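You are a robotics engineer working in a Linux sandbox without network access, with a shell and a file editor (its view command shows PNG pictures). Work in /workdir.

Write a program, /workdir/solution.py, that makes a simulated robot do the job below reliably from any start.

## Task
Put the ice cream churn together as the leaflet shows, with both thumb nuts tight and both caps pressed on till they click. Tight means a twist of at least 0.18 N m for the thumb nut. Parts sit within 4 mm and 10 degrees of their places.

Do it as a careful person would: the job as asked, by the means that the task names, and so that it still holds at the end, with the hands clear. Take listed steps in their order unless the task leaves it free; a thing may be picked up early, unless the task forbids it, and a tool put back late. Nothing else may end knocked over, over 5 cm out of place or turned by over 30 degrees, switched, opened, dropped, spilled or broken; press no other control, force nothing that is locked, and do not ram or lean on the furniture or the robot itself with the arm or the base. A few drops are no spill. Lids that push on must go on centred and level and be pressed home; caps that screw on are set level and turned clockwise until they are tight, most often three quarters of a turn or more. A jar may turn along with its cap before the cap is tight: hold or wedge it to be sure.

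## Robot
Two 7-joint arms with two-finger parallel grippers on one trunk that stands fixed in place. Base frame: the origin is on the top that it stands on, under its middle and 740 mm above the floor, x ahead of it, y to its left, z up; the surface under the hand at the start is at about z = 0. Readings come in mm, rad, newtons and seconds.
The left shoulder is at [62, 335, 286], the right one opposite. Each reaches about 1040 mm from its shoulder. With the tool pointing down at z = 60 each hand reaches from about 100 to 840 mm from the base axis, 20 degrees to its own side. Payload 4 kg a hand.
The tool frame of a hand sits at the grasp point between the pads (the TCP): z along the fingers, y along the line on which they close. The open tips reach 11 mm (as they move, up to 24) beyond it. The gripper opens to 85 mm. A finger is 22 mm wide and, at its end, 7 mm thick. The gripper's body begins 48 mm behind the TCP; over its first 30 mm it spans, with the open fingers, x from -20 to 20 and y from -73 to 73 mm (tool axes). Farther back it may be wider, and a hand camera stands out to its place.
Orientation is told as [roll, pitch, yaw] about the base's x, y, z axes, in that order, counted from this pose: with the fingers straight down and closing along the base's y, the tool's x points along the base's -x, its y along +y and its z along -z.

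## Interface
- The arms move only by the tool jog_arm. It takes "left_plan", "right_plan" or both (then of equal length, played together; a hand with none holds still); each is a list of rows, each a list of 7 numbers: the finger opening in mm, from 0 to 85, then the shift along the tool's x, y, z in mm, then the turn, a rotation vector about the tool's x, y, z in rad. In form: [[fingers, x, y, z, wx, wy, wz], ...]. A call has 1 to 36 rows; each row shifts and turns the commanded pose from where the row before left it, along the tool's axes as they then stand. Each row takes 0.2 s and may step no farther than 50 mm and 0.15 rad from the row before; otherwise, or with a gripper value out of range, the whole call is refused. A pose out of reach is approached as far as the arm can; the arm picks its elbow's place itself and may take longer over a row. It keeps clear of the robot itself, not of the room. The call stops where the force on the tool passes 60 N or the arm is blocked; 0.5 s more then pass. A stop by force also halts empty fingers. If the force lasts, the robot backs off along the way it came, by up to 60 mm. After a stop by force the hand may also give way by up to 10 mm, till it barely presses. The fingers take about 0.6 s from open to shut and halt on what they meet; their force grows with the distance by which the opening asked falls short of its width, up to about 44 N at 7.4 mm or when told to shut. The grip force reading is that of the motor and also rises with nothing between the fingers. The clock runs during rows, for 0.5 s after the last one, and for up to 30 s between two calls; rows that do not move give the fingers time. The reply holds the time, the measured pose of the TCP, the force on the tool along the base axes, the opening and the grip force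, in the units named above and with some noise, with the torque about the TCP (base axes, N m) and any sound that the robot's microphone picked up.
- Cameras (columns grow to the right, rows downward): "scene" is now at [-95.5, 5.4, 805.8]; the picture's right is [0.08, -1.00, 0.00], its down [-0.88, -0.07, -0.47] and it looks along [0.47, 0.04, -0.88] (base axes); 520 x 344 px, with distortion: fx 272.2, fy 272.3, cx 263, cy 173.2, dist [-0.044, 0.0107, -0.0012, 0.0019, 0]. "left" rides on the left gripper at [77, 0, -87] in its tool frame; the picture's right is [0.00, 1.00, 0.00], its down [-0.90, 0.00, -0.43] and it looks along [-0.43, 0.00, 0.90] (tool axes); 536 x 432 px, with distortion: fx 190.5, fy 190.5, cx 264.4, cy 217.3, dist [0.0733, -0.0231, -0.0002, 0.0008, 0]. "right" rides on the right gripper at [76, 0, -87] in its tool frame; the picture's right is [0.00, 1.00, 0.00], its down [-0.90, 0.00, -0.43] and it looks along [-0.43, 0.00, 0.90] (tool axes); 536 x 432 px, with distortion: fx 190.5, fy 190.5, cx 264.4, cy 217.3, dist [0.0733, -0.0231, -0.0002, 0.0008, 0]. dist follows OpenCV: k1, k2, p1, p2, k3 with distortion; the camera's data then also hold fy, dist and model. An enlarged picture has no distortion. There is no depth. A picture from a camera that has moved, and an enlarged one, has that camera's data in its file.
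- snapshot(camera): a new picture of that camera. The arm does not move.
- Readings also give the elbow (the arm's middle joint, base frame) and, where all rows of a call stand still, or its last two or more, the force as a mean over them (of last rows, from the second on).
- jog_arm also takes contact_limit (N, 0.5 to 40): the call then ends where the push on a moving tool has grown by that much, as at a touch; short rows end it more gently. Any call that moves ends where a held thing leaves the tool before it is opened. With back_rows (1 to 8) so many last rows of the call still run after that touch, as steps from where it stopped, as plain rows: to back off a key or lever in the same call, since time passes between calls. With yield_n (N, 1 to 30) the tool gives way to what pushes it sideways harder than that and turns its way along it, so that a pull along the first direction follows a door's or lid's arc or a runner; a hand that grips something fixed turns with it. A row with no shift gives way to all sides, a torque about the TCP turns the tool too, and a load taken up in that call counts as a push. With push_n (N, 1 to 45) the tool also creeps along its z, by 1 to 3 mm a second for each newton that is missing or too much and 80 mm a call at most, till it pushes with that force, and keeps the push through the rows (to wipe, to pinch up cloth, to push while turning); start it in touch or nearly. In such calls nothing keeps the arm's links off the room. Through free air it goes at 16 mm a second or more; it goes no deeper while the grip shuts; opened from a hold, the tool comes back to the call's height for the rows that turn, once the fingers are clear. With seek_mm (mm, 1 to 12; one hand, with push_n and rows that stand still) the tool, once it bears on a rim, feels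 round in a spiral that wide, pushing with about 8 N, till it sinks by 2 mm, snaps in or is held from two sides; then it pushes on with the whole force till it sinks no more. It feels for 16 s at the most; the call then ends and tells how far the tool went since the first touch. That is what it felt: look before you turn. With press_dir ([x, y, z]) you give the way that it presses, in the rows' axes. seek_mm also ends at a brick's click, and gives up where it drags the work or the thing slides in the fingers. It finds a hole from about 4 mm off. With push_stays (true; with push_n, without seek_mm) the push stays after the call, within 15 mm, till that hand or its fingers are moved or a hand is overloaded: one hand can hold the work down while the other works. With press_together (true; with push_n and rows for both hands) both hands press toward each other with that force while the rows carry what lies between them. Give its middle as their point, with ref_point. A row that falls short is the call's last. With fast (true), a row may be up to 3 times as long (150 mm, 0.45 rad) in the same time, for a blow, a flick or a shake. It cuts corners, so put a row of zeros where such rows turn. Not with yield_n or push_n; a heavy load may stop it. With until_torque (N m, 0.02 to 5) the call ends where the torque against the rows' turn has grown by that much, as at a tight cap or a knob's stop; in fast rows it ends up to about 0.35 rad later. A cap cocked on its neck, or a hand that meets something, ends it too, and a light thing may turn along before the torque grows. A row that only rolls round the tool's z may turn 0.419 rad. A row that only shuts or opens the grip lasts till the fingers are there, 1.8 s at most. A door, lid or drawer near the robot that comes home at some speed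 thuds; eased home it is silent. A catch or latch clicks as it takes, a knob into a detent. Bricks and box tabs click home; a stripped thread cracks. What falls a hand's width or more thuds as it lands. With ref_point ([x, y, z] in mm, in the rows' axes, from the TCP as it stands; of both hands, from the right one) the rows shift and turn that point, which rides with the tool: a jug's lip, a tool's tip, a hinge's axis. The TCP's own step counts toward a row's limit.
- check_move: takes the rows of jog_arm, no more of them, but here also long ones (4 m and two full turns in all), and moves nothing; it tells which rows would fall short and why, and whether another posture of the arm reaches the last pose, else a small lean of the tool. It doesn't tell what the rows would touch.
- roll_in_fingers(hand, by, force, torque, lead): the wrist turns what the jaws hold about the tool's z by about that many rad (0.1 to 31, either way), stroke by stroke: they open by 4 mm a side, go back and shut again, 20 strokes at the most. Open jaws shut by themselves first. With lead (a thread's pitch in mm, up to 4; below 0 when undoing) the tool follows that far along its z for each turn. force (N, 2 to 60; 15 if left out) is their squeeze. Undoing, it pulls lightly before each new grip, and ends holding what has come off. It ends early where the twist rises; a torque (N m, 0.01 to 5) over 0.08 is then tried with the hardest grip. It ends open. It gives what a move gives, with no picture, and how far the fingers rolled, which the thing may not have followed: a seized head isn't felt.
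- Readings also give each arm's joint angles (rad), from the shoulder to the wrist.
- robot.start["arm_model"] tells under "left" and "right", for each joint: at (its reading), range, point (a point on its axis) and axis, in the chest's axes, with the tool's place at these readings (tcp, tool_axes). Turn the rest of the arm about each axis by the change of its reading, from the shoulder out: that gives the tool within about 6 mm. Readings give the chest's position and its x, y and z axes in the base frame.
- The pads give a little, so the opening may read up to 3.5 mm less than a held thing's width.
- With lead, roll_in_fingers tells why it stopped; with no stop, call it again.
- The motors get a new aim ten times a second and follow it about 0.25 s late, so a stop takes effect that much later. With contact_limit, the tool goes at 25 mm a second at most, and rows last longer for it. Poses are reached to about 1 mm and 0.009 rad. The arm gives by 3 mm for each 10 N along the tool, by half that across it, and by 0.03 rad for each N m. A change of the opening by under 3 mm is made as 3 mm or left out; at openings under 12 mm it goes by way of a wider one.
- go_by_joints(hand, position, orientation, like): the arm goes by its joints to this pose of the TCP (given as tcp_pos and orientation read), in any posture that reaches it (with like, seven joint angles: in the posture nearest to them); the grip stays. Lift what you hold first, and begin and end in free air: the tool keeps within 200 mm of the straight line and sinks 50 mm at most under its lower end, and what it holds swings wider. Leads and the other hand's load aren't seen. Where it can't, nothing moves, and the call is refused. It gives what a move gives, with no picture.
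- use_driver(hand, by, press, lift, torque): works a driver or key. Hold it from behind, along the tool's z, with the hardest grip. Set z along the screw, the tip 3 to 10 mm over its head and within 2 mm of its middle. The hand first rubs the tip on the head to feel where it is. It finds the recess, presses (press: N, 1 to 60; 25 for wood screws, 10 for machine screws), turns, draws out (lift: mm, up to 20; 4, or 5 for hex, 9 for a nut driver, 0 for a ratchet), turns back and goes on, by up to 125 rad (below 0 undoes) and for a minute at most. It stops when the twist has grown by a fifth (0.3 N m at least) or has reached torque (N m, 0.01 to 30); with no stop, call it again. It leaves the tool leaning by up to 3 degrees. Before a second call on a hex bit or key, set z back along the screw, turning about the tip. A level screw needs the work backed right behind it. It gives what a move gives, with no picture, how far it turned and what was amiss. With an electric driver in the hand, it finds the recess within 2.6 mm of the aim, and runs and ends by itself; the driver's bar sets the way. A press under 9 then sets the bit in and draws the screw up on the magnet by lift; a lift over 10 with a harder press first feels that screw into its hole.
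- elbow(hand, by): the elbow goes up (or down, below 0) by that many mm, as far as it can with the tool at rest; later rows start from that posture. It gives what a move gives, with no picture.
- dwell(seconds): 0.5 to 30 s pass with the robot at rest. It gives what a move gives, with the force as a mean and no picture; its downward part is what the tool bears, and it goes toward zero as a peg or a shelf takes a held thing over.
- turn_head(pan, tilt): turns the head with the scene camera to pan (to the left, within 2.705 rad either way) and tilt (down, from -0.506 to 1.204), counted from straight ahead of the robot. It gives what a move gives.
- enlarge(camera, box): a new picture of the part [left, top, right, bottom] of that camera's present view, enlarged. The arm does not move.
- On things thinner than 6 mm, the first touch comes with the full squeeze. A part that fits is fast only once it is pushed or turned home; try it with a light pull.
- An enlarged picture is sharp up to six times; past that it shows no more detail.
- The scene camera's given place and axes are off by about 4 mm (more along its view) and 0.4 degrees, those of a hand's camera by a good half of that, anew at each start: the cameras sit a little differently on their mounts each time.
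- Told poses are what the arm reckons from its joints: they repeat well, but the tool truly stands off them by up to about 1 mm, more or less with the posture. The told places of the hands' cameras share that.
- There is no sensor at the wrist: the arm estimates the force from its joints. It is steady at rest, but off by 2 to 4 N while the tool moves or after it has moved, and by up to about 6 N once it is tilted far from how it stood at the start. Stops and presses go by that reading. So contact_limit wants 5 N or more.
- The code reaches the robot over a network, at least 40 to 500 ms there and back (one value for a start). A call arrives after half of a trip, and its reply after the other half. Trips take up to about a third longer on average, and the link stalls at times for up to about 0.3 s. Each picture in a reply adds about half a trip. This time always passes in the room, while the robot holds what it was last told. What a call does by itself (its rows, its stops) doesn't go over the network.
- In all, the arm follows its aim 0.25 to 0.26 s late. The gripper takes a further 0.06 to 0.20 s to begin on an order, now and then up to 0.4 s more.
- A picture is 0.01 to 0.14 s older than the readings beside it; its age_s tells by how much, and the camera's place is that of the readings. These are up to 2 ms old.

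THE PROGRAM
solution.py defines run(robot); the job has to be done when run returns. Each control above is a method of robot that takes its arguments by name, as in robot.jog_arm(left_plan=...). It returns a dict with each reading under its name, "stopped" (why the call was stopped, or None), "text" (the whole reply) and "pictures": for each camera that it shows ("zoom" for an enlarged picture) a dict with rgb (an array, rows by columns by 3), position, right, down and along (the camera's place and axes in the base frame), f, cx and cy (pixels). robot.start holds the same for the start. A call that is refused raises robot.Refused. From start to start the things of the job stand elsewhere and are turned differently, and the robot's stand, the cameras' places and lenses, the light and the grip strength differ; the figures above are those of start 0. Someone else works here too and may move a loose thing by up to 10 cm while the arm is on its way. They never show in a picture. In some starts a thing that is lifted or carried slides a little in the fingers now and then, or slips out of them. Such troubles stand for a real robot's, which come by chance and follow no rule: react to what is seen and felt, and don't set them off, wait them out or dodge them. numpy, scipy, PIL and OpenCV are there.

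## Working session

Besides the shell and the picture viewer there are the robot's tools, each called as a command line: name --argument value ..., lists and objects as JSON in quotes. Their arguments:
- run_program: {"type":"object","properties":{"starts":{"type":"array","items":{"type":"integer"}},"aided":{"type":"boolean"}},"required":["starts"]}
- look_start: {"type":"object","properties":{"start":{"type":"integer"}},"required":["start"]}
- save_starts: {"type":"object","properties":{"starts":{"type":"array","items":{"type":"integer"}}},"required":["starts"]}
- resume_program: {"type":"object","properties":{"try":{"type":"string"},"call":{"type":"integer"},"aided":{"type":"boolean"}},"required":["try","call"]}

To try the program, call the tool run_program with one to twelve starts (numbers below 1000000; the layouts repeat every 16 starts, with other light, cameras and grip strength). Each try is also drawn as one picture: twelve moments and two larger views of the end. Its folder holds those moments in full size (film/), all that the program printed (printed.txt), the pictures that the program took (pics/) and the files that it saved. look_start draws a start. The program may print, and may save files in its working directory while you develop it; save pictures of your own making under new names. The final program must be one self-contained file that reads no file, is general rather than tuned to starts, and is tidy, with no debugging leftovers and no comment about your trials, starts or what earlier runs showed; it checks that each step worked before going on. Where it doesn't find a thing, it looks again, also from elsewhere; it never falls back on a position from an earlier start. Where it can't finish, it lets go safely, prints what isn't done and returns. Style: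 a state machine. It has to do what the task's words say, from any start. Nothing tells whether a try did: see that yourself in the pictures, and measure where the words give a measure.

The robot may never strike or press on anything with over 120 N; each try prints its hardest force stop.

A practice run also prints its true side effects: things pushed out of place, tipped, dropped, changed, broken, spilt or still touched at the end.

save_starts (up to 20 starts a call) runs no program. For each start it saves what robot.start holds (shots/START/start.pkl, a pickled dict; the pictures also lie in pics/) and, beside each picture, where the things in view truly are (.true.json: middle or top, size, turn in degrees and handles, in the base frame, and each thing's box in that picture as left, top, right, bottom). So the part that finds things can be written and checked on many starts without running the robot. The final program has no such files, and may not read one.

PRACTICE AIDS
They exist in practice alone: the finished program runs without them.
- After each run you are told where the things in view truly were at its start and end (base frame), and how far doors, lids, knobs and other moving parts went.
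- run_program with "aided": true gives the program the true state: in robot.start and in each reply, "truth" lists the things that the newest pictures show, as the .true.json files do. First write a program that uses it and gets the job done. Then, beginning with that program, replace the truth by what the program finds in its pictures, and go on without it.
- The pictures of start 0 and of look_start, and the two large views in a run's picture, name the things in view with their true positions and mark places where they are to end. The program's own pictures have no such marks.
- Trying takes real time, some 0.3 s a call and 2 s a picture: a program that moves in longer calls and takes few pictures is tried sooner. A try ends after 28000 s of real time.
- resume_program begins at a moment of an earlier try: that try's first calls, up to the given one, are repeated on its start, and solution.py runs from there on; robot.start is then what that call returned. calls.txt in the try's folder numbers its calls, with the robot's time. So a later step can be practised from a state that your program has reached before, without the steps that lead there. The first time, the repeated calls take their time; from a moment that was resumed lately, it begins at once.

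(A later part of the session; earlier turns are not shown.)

View /workdir/m.png

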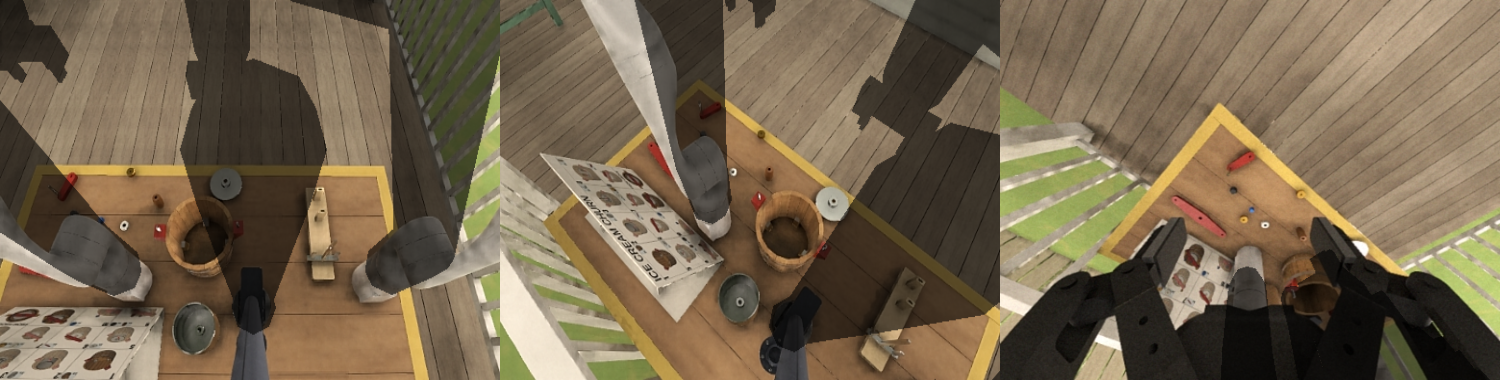

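```bash
cd /workdir && ls -la . src && wc -l src/* && cat build.sh mkbase.sh && cat src/a_geom.py
```

```text
.:
total 6120
drwxr-xr-x 10 agent agent    4096 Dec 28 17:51 .
drwxr-xr-x 22 root  root     4096 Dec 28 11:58 ..
drwxr-xr-x  2 agent agent    4096 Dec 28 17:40 __pycache__
-rwxr-xr-x  1 agent agent     123 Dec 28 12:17 build.sh
-rw-r--r--  1 agent agent     797 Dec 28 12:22 cal012.pkl
-rw-r--r--  1 agent agent    1133 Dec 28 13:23 dev.py
-rw-r--r--  1 agent agent    1474 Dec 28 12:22 dims.py
-rw-r--r--  1 agent agent    4148 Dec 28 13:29 e1.py
-rw-r--r--  1 agent agent     306 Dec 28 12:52 ed.py
-rw-r--r--  1 agent agent    1286 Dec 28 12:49 ex.py
-rw-r--r--  1 agent agent    2662 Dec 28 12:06 lib0.py
-rw-r--r--  1 agent agent       0 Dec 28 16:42 log.txt
-rw-r--r--  1 agent agent  898616 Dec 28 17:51 m.png
-rw-r--r--  1 agent agent    1270 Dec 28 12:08 m1.py
-rw-r--r--  1 agent agent 2119394 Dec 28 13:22 m2.png
-rw-r--r--  1 agent agent    2400 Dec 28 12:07 meas.py
-rwxr-xr-x  1 agent agent     125 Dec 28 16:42 mkbase.sh
-rw-r--r--  1 agent agent     463 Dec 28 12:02 mont.py
drwxr-xr-x  2 agent agent    4096 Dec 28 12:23 pics
-rw-r--r--  1 agent agent    1170 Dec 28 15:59 plan_test.py
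drwxr-xr-x 77 agent agent    4096 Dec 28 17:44 runs
drwxr-xr-x 18 agent agent    4096 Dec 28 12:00 shots
-rw-r--r--  1 agent agent   78046 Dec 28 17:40 solution.py
drwxr-xr-x  2 agent agent    4096 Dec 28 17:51 src
drwxr-xr-x  2 agent agent    4096 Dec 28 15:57 src_old1
drwxr-xr-x  2 agent agent    4096 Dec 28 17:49 src_old2
drwxr-xr-x  3 agent agent    4096 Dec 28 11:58 start0
-rw-r--r--  1 agent agent     327 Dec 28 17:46 sv.py
-rw-r--r--  1 agent agent    1148 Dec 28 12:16 t1.py
-rw-r--r--  1 agent agent     842 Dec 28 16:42 t10.py
-rw-r--r--  1 agent agent     492 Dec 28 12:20 t2.py
-rw-r--r--  1 agent agent    1222 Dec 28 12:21 t3.py
-rw-r--r--  1 agent agent    1240 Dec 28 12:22 t4.py
-rw-r--r--  1 agent agent    3000 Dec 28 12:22 t5.py
-rw-r--r--  1 agent agent     485 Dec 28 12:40 t6.py
-rw-r--r--  1 agent agent    1202 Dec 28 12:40 t7.py
-rw-r--r--  1 agent agent    1871 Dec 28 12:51 t8.py
-rw-r--r--  1 agent agent     803 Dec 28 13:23 t9.py
-rw-r--r--  1 agent agent     842 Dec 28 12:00 tab.py
-rw-r--r--  1 agent agent    6465 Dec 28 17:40 tail_base.py
-rw-r--r--  1 agent agent    6633 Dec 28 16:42 tail_dev.py
-rw-r--r--  1 agent agent    1255 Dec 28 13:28 tail_look.py
-rw-r--r--  1 agent agent     980 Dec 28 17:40 tail_x.py
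-rw-r--r--  1 agent agent  796665 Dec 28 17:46 td33.png
-rw-r--r--  1 agent agent  714923 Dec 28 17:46 td36.png
-rw-r--r--  1 agent agent  741817 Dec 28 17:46 td38.png
-rw-r--r--  1 agent agent  709942 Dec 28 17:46 td40.png
-rw-r--r--  1 agent agent    1907 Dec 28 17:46 u1.py
-rw-r--r--  1 agent agent    2032 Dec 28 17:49 u2.py
-rw-r--r--  1 agent agent    2370 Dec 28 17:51 u3.py
-rw-r--r--  1 agent agent    1505 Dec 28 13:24 why.py

src:
total 108
drwxr-xr-x  2 agent agent  4096 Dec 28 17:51 .
drwxr-xr-x 10 agent agent  4096 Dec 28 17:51 ..
-rw-r--r--  1 agent agent  2472 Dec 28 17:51 a_geom.py
-rw-r--r--  1 agent agent 10693 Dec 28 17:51 b_shapes.py
-rw-r--r--  1 agent agent 11160 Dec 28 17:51 c_fit.py
-rw-r--r--  1 agent agent 10273 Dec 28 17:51 d_parts.py
-rw-r--r--  1 agent agent 16627 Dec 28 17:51 e_hand.py
-rw-r--r--  1 agent agent  9029 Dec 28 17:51 f_find.py
-rw-r--r--  1 agent agent 25809 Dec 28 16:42 g_job.py
   99 src/a_geom.py
  235 src/b_shapes.py
  218 src/c_fit.py
  199 src/d_parts.py
  342 src/e_hand.py
  167 src/f_find.py
  509 src/g_job.py
 1769 total
#!/bin/bash
# usage: build.sh tailfile
cd /workdir
cat src/[a-y]_*.py "$@" > solution.py
python3 -m py_compile solution.py
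python3 -c "
s=open('/workdir/tail_dev.py').read(); open('/workdir/tail_base.py','w').write(s[:s.index('def run(robot):')])"
"""Put the ice cream churn together as its leaflet shows.

Lengths are in mm and angles in rad. Poses are 4 x 4 matrices. A part's own frame has its origin
in the middle of its underside, z up, and x along its long side.
"""
import re
from itertools import islice, product

import cv2
import numpy as np
from scipy.optimize import least_squares
from scipy.spatial.transform import Rotation

UP = np.array([0.0, 0.0, 1.0])
TOOL_DOWN = np.diag([-1.0, 1.0, -1.0, 1.0])
BALL = np.array([way / np.linalg.norm(way) for way in np.array(list(product((-1, 0, 1), repeat=3))) if way.any()])


# ---------------------------------------------------------------------------------- poses

def pose(shift=(0, 0, 0), turn=(0, 0, 0)):
    matrix = np.eye(4)
    matrix[:3, :3] = cv2.Rodrigues(np.array(turn, float))[0]
    matrix[:3, 3] = shift
    return matrix


def upright(x, y, z=0.0, yaw=0.0):
    return pose((x, y, z), (0, 0, yaw))


def inverse(matrix):
    result = np.eye(4)
    result[:3, :3] = matrix[:3, :3].T
    result[:3, 3] = -matrix[:3, :3].T @ matrix[:3, 3]
    return result


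def apply(matrix, points):
    return np.asarray(points, float) @ matrix[:3, :3].T + matrix[:3, 3]


def shifted(matrix, shift):
    result = matrix.copy()
    result[:3, 3] += shift
    return result


def raised(matrix, height):
    return shifted(matrix, UP * height)


def at_height(matrix, z):
    return raised(matrix, z - matrix[2, 3])


def turn_of(matrix):
    return Rotation.from_matrix(matrix[:3, :3]).as_rotvec()


def yaw_of(matrix):
    return np.arctan2(matrix[1, 0], matrix[0, 0])


def lean_of(matrix):
    return np.arccos(min(1.0, abs(matrix[2, 2])))


def wrap(angle, period=2 * np.pi):
    return (angle + period / 2) % period - period / 2


def apart(a, b):
    """The level distance between two poses."""
    return np.linalg.norm(a[:2, 3] - b[:2, 3])


def angle_between(a, b):
    return np.linalg.norm(turn_of(inverse(a) @ b))


def heading(angle):
    return np.array([np.cos(angle), np.sin(angle), 0.0])


def tool_pose(point, facing, lean=0.0):
    """Fingers down at the point, the camera on the side `facing`, leaning away from the camera."""
    return upright(*point, facing + np.pi) @ TOOL_DOWN @ pose(turn=(0, lean, 0))


def facing_and_lean(tool):
    facing = np.arctan2(-tool[0, 1], tool[1, 1]) + np.pi
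    return facing, np.arctan2(tool[:3, 2] @ heading(facing), -tool[2, 2])


def backed_off(tool, distance):
    return tool @ pose(-distance * UP)
```

```bash
cd /workdir && cat src/b_shapes.py src/c_fit.py
```

```text
# ---------------------------------------------------------------------------------- shapes

class Shape:
    """The edges that a camera can see on a thing, and the convex solids that hide them."""

    def __init__(self):
        self.points, self.tangents, self.flanks, self.solids = [], [], [], []
        self.walls = []

    def ring(self, radius, z, at=(0, 0), span=(0, 2 * np.pi), step=1.2):
        count = int(np.clip(radius * (span[1] - span[0]) / step, 10, 90))
        angle = span[0] + (np.arange(count) + 0.5) * (span[1] - span[0]) / count
        cos, sin = np.cos(angle), np.sin(angle)
        self.points.append(np.c_[at[0] + radius * cos, at[1] + radius * sin, np.full(count, z)])
        self.tangents.append(np.c_[-sin, cos, np.zeros(count)])
        return self

    def line(self, start, end, step=1.2):
        start, end = np.array(start, float), np.array(end, float)
        length = np.linalg.norm(end - start)
        count = int(np.clip(length / step, 3, 24))
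        self.points.append(start + np.outer((np.arange(count) + 1) / (count + 1), end - start))
        self.tangents.append(np.tile((end - start) / length, (count, 1)))
        return self

    def oblong(self, half_x, half_y, z, at=(0, 0), step=1.2):
        corners = [(at[0] + i * half_x, at[1] + j * half_y, z)
                   for i, j in ((-1, -1), (1, -1), (1, 1), (-1, 1))]
        for start, end in zip(corners, corners[1:] + corners[:1]):
            self.line(start, end, step)
        return self

    def uprights(self, half_x, half_y, low, high, at=(0, 0)):
        for i, j in ((-1, -1), (1, -1), (1, 1), (-1, 1)):
            x, y = at[0] + i * half_x, at[1] + j * half_y
            self.line((x, y, low), (x, y, high), 3.0)
        return self

    def box(self, low, high):
        self.solids.append((np.r_[np.eye(3), -np.eye(3)], np.r_[high, np.negative(low)]))
        return self

    def prism(self, corners, low, high):
        corners = np.array(corners, float)
        sides = np.roll(corners, -1, 0) - corners
        normals = np.c_[sides[:, 1], -sides[:, 0]] / np.linalg.norm(sides, axis=1)[:, None]
        self.solids.append((np.r_[np.c_[normals, np.zeros(len(corners))], [UP, -UP]],
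                            np.r_[(normals * corners).sum(1), high, -low]))
        return self

    def turned(self, profile, at=(0, 0), flanks=True):
        """A round body with a convex profile of (radius, z), from the bottom up."""
        angle = np.arange(32) * np.pi / 16
        normals, offsets = [[UP, -UP]], [[profile[-1][1], -profile[0][1]]]
        for (r0, z0), (r1, z1) in zip(profile, profile[1:]):
            slope = (r0 - r1) / (z1 - z0)
            normal = np.c_[np.cos(angle), np.sin(angle), np.full(32, slope)] / np.hypot(1, slope)
            rim = np.c_[at[0] + r0 * np.cos(angle), at[1] + r0 * np.sin(angle), np.full(32, z0)]
            normals.append(normal)
            offsets.append((normal * rim).sum(1))
            if flanks and z1 - z0 > 3:
                self.flanks.append((np.array(at, float), r0, z0, r1, z1))
        self.solids.append((np.concatenate(normals), np.concatenate(offsets)))
        return self

    def wall(self, inner, outer, height):
        """The wall of an open round vessel."""
        self.walls.append((inner, outer, height))
        return self

    def outline(self, eye, screens=(), margin=0.6):
        """Points and tangents of the edges seen from the eye; screens are (shape, pose) in the way."""
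        contour = Shape()
        for at, r0, z0, r1, z1 in self.flanks:
            offset = eye[:2] - at
            reach = (r0 + (r1 - r0) * (eye[2] - z0) / (z1 - z0)) / max(np.linalg.norm(offset), 1e-6)
            if abs(reach) < 0.6:
                for sign in (-1, 1):
                    way = heading(np.arctan2(offset[1], offset[0]) + sign * np.arccos(reach))[:2]
                    contour.line((*(at + r0 * way), z0), (*(at + r1 * way), z1), 2.0)
        points = np.concatenate(self.points + contour.points)
        tangents = np.concatenate(self.tangents + contour.tangents)
        seen = ~self.hides(points, eye, -0.2)
        for shape, place in screens:
            back = inverse(place)
            seen &= ~shape.hides(apply(back, points), apply(back, eye), margin)
        return points[seen], tangents[seen]

    def hides(self, points, eye, margin):
        """Which of the lines from the points to the eye pass through one of the solids."""
        hidden = np.zeros(len(points), bool)
        for normals, offsets in self.solids:
            room = offsets + margin - points @ normals.T
            rate = (eye - points) @ normals.T
            crossing = room / np.where(np.abs(rate) < 1e-9, 1e-9, rate)
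            leave = np.where(rate > -1e-9, crossing, 1.0).min(1)
            enter = np.where(rate <= -1e-9, crossing, 0.0).max(1)
            hidden |= np.maximum(enter, 0.0) < np.minimum(leave, 1.0)
        for inner, outer, height in self.walls:
            share = (height - points[:, 2:]) / np.maximum(eye[2] - points[:, 2:], 1e-6)
            at_rim = np.linalg.norm((points + share * (eye - points))[:, :2], axis=1)
            inside = np.linalg.norm(points[:, :2], axis=1) < inner
            hidden |= (points[:, 2] < height - 1) & np.where(inside, at_rim > inner - 1, at_rim < outer + 1)
        return hidden


STUD_OFFSET, STUD_TOP, EAR_TOP, TUB_RIM, TUB_FLOOR = 99.0, 162.0, 138.0, 122.0, 12.0
BLADE_OFFSET, BLADE_TOP, BAR_TOP, SHAFT_TOP = 32.0, 80.0, 34.0, 166.0
SOCKET_TOP, PIN_OFFSET, PIN_TOP, CRANK_TOP = 27.0, 66.0, 74.0, 15.0
THREAD_PITCH, THREAD_LENGTH = 1.0, 6.0


def tub_shape():
    shape = Shape()
    for sign in (-1, 1):
        stud, ear = (sign * STUD_OFFSET, 0), (sign * 100.25, 0)
        shape.oblong(12.75, 15, EAR_TOP, ear).ring(2.0, STUD_TOP, stud)
        shape.turned([(3, EAR_TOP), (3, STUD_TOP - 1.5), (2, STUD_TOP)], stud)
        shape.box((ear[0] - 12.75, -15, TUB_RIM), (ear[0] + 12.75, 15, EAR_TOP))
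    return shape


def rack_shape():
    return Shape().oblong(130, 30, 22)


def can_shape():
    shape = Shape().ring(46.9, 105.6).ring(49.6, 105.6)
    return shape.ring(5.5, SOCKET_TOP, step=1.0).ring(10.3, SOCKET_TOP, step=2.0).wall(47, 50, 105.6)


def dasher_shape():
    shape = Shape().oblong(2.7, 1.2, SHAFT_TOP, step=0.5).oblong(4, 2.5, SHAFT_TOP - 3.1, step=0.8)
    shape.uprights(4, 2.5, 139, SHAFT_TOP - 3.1).box((-4, -2.5, 138), (4, 2.5, SHAFT_TOP - 3.1))
    shape.turned([(5, BAR_TOP), (5, 136)])
    shape.oblong(44, 6, BAR_TOP, step=2.5).box((-44, -6, BAR_TOP - 8), (44, 6, BAR_TOP))
    for sign in (-1, 1):
        x = sign * BLADE_OFFSET
        shape.oblong(3.9, 0.7, BLADE_TOP, (x, 0), 0.8).oblong(5, 2, BLADE_TOP - 4, (x, 0))
        shape.box((x - 5, -2, BAR_TOP), (x + 5, 2, BLADE_TOP - 4))
    return shape


def scraper_shape():
    shape = Shape().oblong(5.4, 2.35, 57, step=0.8).oblong(11, 5.9, 57).oblong(11, 5.5, 0.3, step=0.5)
    return shape.uprights(10.3, 5.95, 0, 57).box((-10.5, -5.4, 0), (10.5, 5.4, 57))


def lid_shape():
    shape = Shape().ring(6.05, 25, step=0.7).ring(14.5, 25).ring(51.9, 9.4, step=4)
    return shape.turned([(15, 11), (15, 25)], flanks=False).turned([(51, 6), (51, 9)], flanks=False)


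def bridge_shape():
    shape = Shape().ring(5.9, 9.8)
    for sign in (-1, 1):
        at = (sign * STUD_OFFSET, 0)
        shape.ring(3.55, 9.8, at).ring(12.9, 9.8, at, (-sign * np.pi / 2, np.pi - sign * np.pi / 2), 2.5)
        for side in (-1, 1):
            shape.line((0, side * 21.2, 9.8), (at[0], side * 12.9, 9.8), 5)
    return shape.prism([(-111, -11), (0, -21), (111, -11), (111, 11), (0, 21), (-111, 11)], 0, 9.8)


def collar_shape():
    shape = Shape().ring(5.45, 8, step=0.7).ring(13, 7.6).ring(13, 0.9)
    return shape.turned([(13, 0), (13, 7.6)])


def nut_shape():
    shape = Shape().ring(3.3, 16, step=0.5).ring(12.15, 16).ring(13.15, 15).ring(13.15, 4.8)
    return shape.turned([(13.15, 4.8), (13.15, 15), (12.15, 16)])


def crank_shape():
    top = CRANK_TOP - 0.1
    shape = Shape().oblong(4.1, 2.6, top, step=0.6).ring(13, top, span=(np.pi / 2, 1.5 * np.pi))
    shape.ring(10, top, (PIN_OFFSET, 0), (-np.pi / 2, np.pi / 2))
    for side in (-1, 1):
        shape.line((0, side * 13, top), (PIN_OFFSET, side * 10, top), 3)
    shape.ring(1.5, PIN_TOP, (PIN_OFFSET, 0))
    shape.turned([(4, top), (4, PIN_TOP - 4), (1.5, PIN_TOP)], (PIN_OFFSET, 0))
    return shape.prism([(-11, -12), (74, -9), (74, 9), (-11, 12)], 0, top)


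def grip_shape():
    shape = Shape().ring(4.5, 50, step=0.6).ring(10.5, 50)
    return shape.turned([(10.5, 0), (12.9, 8), (13.9, 25), (12.9, 42), (10.5, 50)])


def shaft_cap_shape():
    shape = Shape().ring(8.3, 17).ring(11, 10.4).ring(11, 0.9)
    return shape.turned([(11, 0.9), (11, 10.4), (8.3, 17)])


def grip_cap_shape():
    shape = Shape().ring(6.05, 15, step=0.8).ring(8.05, 8.4, step=0.8).ring(8.05, 1, step=0.8)
    return shape.turned([(8.05, 1), (8.05, 8.4), (6.05, 15)])


def fingertip(gap):
    """How far the finger tips reach beyond the TCP at this opening."""
    return np.sqrt(57.15 ** 2 - (gap / 2 - 4.9) ** 2) - 32.6


def gripper_blocks(gap):
    """The corners of boxes that make up a hand, in the tool's frame."""
    tip = fingertip(gap)
    spans = [((-half, half), (sign * (gap / 2 + inner), sign * (gap / 2 + outer)), (low, high))
             for sign in (-1, 1) for inner, outer, half, low, high in
             ((0.6, 7, 11, tip - 37.5, tip), (7, 16, 8, tip - 45, tip - 6), (1, 36, 18, -90, tip - 39))]
    return [np.array(list(product(*span))) for span in spans + [((-20, 20), (-45, 45), (-100, -48))]]


def gripper_shape(gap):
    shape = Shape()
    for corners in gripper_blocks(gap):
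        shape.box(corners.min(0), corners.max(0))
    return shape


def gripper_hull(gap):
    """Points on the outside of a hand, its camera and its wrist, in the tool's frame."""
    tip, points = fingertip(gap), []
    for half, y, z in ((11, gap / 2, tip), (11, gap / 2 + 7, tip), (8, gap / 2 + 15, tip - 7),
                       (14, gap / 2 + 23, tip - 39), (15, gap / 2 + 34, -40), (20, 0, -48), (20, 20, -48),
                       (15, 58 + gap / 6, -57), (15, 63 + gap / 9, -76)):
        points += [(x, sign * y, z) for x in (-half, 0, half) for sign in (-1, 1)]
    for x, half, z in ((-54, 17, -81), (-35, 17, -81), (62, 13, -91), (85, 13, -81), (98, 13, -102),
                       (80, 45, -122), (80, 45, -165)):
        points += [(x, y, z) for y in (-half, 0, half)]
    for radius, z in ((36, -85), (42, -140), (46, -200), (48, -260), (52, -320)):
        points += [radius * heading(angle) + UP * z for angle in np.arange(12) * np.pi / 6]
    return np.array(points, float)


# ---------------------------------------------------------------------------------- pictures

class View:
    """A picture with its camera's pose. For a hand's camera, `tool` is the pose of that hand."""

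    def __init__(self, picture, tool=None, gap=None, mount=None):
        self.rgb = picture["rgb"]
        self.focal = np.array([picture["f"], picture.get("fy", picture["f"])])
        self.centre = np.array([picture["cx"], picture["cy"]])
        self.distortion = picture.get("dist")
        self.picture = picture
        if tool is None:
            axes = np.c_[picture["right"], picture["down"], picture["along"]]
            self.camera = pose(picture["position"], Rotation.from_matrix(axes).as_rotvec())
        else:
            self.camera = tool @ mount
        self.tool, self.gap = tool, gap
        self.blurred = {}

    def pixels(self, points):
        """Where points, given in the camera's frame, lie in the picture."""
        depth = np.maximum(points[..., 2], 1e-3)
        x, y = points[..., 0] / depth, points[..., 1] / depth
        if self.distortion is not None:
            k1, k2, p1, p2, k3 = self.distortion
            r2 = np.minimum(x * x + y * y, 3.2)
            scale = 1 + r2 * (k1 + r2 * (k2 + r2 * k3))
            x, y = (x * scale + 2 * p1 * x * y + p2 * (r2 + 2 * x * x),
                    y * scale + p1 * (r2 + 2 * y * y) + 2 * p2 * x * y)
        return np.stack([x, y], -1) * self.focal + self.centre

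    def project(self, points):
        return self.pixels(apply(inverse(self.camera), points))

    def covers(self, pixels, border=2):
        height, width = self.rgb.shape[:2]
        return ((pixels[..., 0] > border) & (pixels[..., 0] < width - 1 - border)
                & (pixels[..., 1] > border) & (pixels[..., 1] < height - 1 - border))

    def scale(self, point):
        """Pixels for each mm at the point."""
        return self.focal[0] / max(apply(inverse(self.camera), point)[2], 1.0)

    def colours(self, pixels, blur):
        """Lab colours at the pixels, in the picture blurred by so many pixels."""
        blur = round(blur, 1)
        if blur not in self.blurred:
            lab = cv2.cvtColor(self.rgb.astype(np.float32) / 255, cv2.COLOR_RGB2LAB)
            self.blurred[blur] = cv2.GaussianBlur(lab, (0, 0), blur)
        return sample(self.blurred[blur], pixels)


def sample(image, pixels):
    flat = pixels.reshape(-1, 2).astype(np.float32)
    grid = np.zeros(((len(flat) // 1024 + 1) * 1024, 2), np.float32)
    grid[:len(flat)] = flat
    values = cv2.remap(image, grid.reshape(-1, 1024, 2), None, cv2.INTER_LINEAR,
                       borderMode=cv2.BORDER_REPLICATE)
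    values = values.reshape(len(grid), -1)[:len(flat)]
    return values.reshape(*pixels.shape[:-1], values.shape[1])


class Edges:
    """The edges of a shape that one view should show, with their normals in its picture."""

    def __init__(self, shape, place, view, screens=(), camera=None, margin=0.6):
        camera = view.camera if camera is None else camera
        back = inverse(place)
        screens = [(other, back @ where) for other, where in screens]
        if view.tool is not None:
            screens.append((gripper_shape(view.gap), back @ view.tool))
        points, tangents = shape.outline(apply(back, camera[:3, 3]), screens, margin)
        into_camera = inverse(camera) @ place
        pixels = view.pixels(apply(into_camera, points))
        along = view.pixels(apply(into_camera, points + 0.1 * tangents)) - pixels
        length = np.linalg.norm(along, axis=1)
        self.scale = view.focal[0] / max(np.median(apply(into_camera, points)[:, 2]), 1) if len(points) else 1.0
        keep = view.covers(pixels, 4) & (length > 0.02 * self.scale)
        self.view, self.points, self.pixels = view, points[keep], pixels[keep]
        self.along = along[keep] / length[keep, None]
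        self.normals = self.along[:, ::-1] * (1, -1)

    def blur_at(self, place, mark, radius):
        """How many mm a mark on the shape can shift unnoticed, going by the edges near it."""
        close = np.linalg.norm(self.points - mark, axis=1) < radius
        points = apply(place, self.points[close])
        rates = np.array([((self.view.project(points + way) - self.pixels[close]) * self.normals[close]).sum(1)
                          for way in np.eye(3)[:2]])
        return 1 / np.sqrt(np.linalg.eigvalsh(rates @ rates.T)[0] + 0.01)

    def support(self, pixels, blur):
        """How well the picture shows these edges at each of several placings, from 0 to 1."""
        def contrast(way):
            step = way * max(1.0, blur)
            return np.linalg.norm(self.view.colours(pixels + step, blur)
                                  - self.view.colours(pixels - step, blur), axis=-1)
        across = np.maximum(contrast(self.normals) - contrast(self.along), 0)
        return (across / (across + 5)).sum(-1)

    def offsets(self, reach):
        """For each point, how many pixels away the nearest clear edge lies, and how clear it is."""
        steps = np.arange(-np.ceil(reach) - 2, np.ceil(reach) + 2.1, 0.5)
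        across = self.pixels[:, None] + steps[None, :, None] * self.normals[:, None]
        profile = sum(self.view.colours(across + k * self.along[:, None], 0.9) for k in (-1.5, 0, 1.5)) / 3
        slope = np.linalg.norm(profile[:, 4:] - profile[:, :-4], axis=-1)
        before, middle, after = slope[:, :-2], slope[:, 1:-1], slope[:, 2:]
        clarity = middle ** 2 / (middle ** 2 + 9)
        steps = steps[3:-3]
        merit = (middle >= before) * (middle > after) * clarity * np.exp(-0.5 * (steps / (0.7 * reach)) ** 2)
        rows, best = np.arange(len(merit)), merit.argmax(1)
        before, middle, after = before[rows, best], middle[rows, best], after[rows, best]
        fine = 0.25 * (before - after) / np.minimum(before - 2 * middle + after, -1e-6)
        return steps[best] + np.clip(fine, -0.3, 0.3), clarity[rows, best] * (merit[rows, best] > 0)


def adjust(shape, views, model, spread, screens=(), reaches=(5, 3.5, 2.5, 2, 1.5, 1.5), start=None):
    """Fit the parameters of model(parameters, view) -> (place, camera) to the edges in the views.

    `spread` is the likely size of each parameter. Returns them and the share of edges confirmed.
    """
    spread = np.asarray(spread, float)
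    values = np.zeros(len(spread)) if start is None else np.array(start, float)
    share = 0.0
    for reach in reaches:
        matrix, vector = np.diag(spread ** -2), -values / spread ** 2
        confirmed = expected = 0.0
        for view in views:
            place, camera = model(values, view)
            edges = Edges(shape, place, view, screens, camera)
            if len(edges.points) < 6:
                continue
            offsets, clarity = edges.offsets(reach)
            rates = []
            for nudge in np.diag(spread * 1e-2):
                place, camera = model(values + nudge, view)
                moved = view.pixels(apply(inverse(camera) @ place, edges.points))
                rates.append(((moved - edges.pixels) * edges.normals).sum(1) / nudge.sum())
            rates = np.array(rates).T
            weights = 0.5 * clarity / (1 + (offsets / (0.5 * reach)) ** 2)
            matrix = matrix + rates.T @ (rates * weights[:, None])
            vector = vector + rates.T @ (weights * offsets)
            confirmed += (clarity * (np.abs(offsets) < 1.2)).sum()
            expected += len(offsets)
        values = values + np.linalg.solve(matrix, vector)
        share = confirmed / max(expected, 20)
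    return values, share


def scan(shape, views, place, candidates, step, screens=()):
    """How well the views show the shape at each of many poses that lie `step` mm apart around `place`."""
    total = np.zeros(len(candidates))
    for view in views:
        edges = Edges(shape, place, view, screens)
        if len(edges.points) < 6:
            continue
        blur = float(np.clip(0.5 * step * edges.scale, 0.9, 6))
        for first in range(0, len(candidates), 500):
            into_camera = inverse(view.camera) @ candidates[first:first + 500]
            points = edges.points @ into_camera[:, :3, :3].transpose(0, 2, 1) + into_camera[:, None, :3, 3]
            total[first:first + 500] += edges.support(view.pixels(points), blur) - 0.25 * len(edges.points)
    return total


def spaced(extent, step):
    return np.arange(-int(extent / step), int(extent / step) + 1) * step


def spread_out(places, extent, step):
    """Each of the poses, shifted over a level square."""
    shifts = np.zeros((len(spaced(extent, step)) ** 2, 4, 4))
    shifts[:, :2, 3] = np.stack(np.meshgrid(spaced(extent, step), spaced(extent, step)), -1).reshape(-1, 2)
    return (np.asarray(places)[:, None] + shifts).reshape(-1, 4, 4)


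def peaks(places, scores, count, distance):
    """The indices of the best poses that lie at least so far apart."""
    scores, picked = scores.copy(), []
    while len(picked) < count and scores.max(initial=-np.inf) > -np.inf:
        picked.append(scores.argmax())
        scores[np.linalg.norm(places[:, :2, 3] - places[picked[-1], :2, 3], axis=1) < distance] = -np.inf
    return picked


def level_search(shape, views, foot, lie, extent, swing=0.0, screens=(), count=3, cells=8):
    """The likeliest feet of a shape within `extent` mm and `swing` rad of one, keeping its height."""
    size = np.sqrt((apply(lie, np.concatenate(shape.points))[:, :2] ** 2).sum(1).mean())
    step = max(extent / cells, 0.4)
    feet = spread_out([foot @ upright(0, 0, 0, yaw) for yaw in spaced(swing, step / size)], extent, step)
    feet = feet[peaks(feet, scan(shape, views, foot @ lie, feet @ lie, step, screens), count, 2 * step)]
    if step <= 0.4:
        return list(feet)
    return [level_search(shape, views, foot, lie, 1.6 * step, min(swing, 1.6 * step / size), screens, 1, 4)[0]
            for foot in feet]


def nudged(place, values, pivot):
    """A pose shifted along and turned about the axes of the frame `pivot`."""
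    return pivot @ pose(values[:3], values[3:]) @ inverse(pivot) @ place


def settle_on_edges(shape, views, place, spread, screens=(), pivot=None):
    """Refine a pose. `spread` tells how far it may shift along and turn about the pivot's axes."""
    pivot = place if pivot is None else pivot
    values, share = adjust(shape, views, lambda values, view: (nudged(place, values, pivot), view.camera),
                           spread, screens)
    return nudged(place, values, pivot), share


def slide_search(shape, view, place, pivot, swing, screens):
    """Search for a shape that may have slid and swung between pads that close along the pivot's y."""
    for extent, step, swing, turn in ((10, 1.25, swing, 0.04), (2, 0.5, 0.12, 0.015)):
        turns = [nudged(place, (0, 0, 0, 0, pitch, 0), pivot) for pitch in spaced(swing, turn)]
        candidates = np.array([shifted(turned, pivot[:3, :3] @ (x, 0, z)) for turned in turns
                               for x in spaced(extent, step) for z in spaced(extent, step)])
        place = candidates[scan(shape, [view], place, candidates, step, screens).argmax()]
    return place
```

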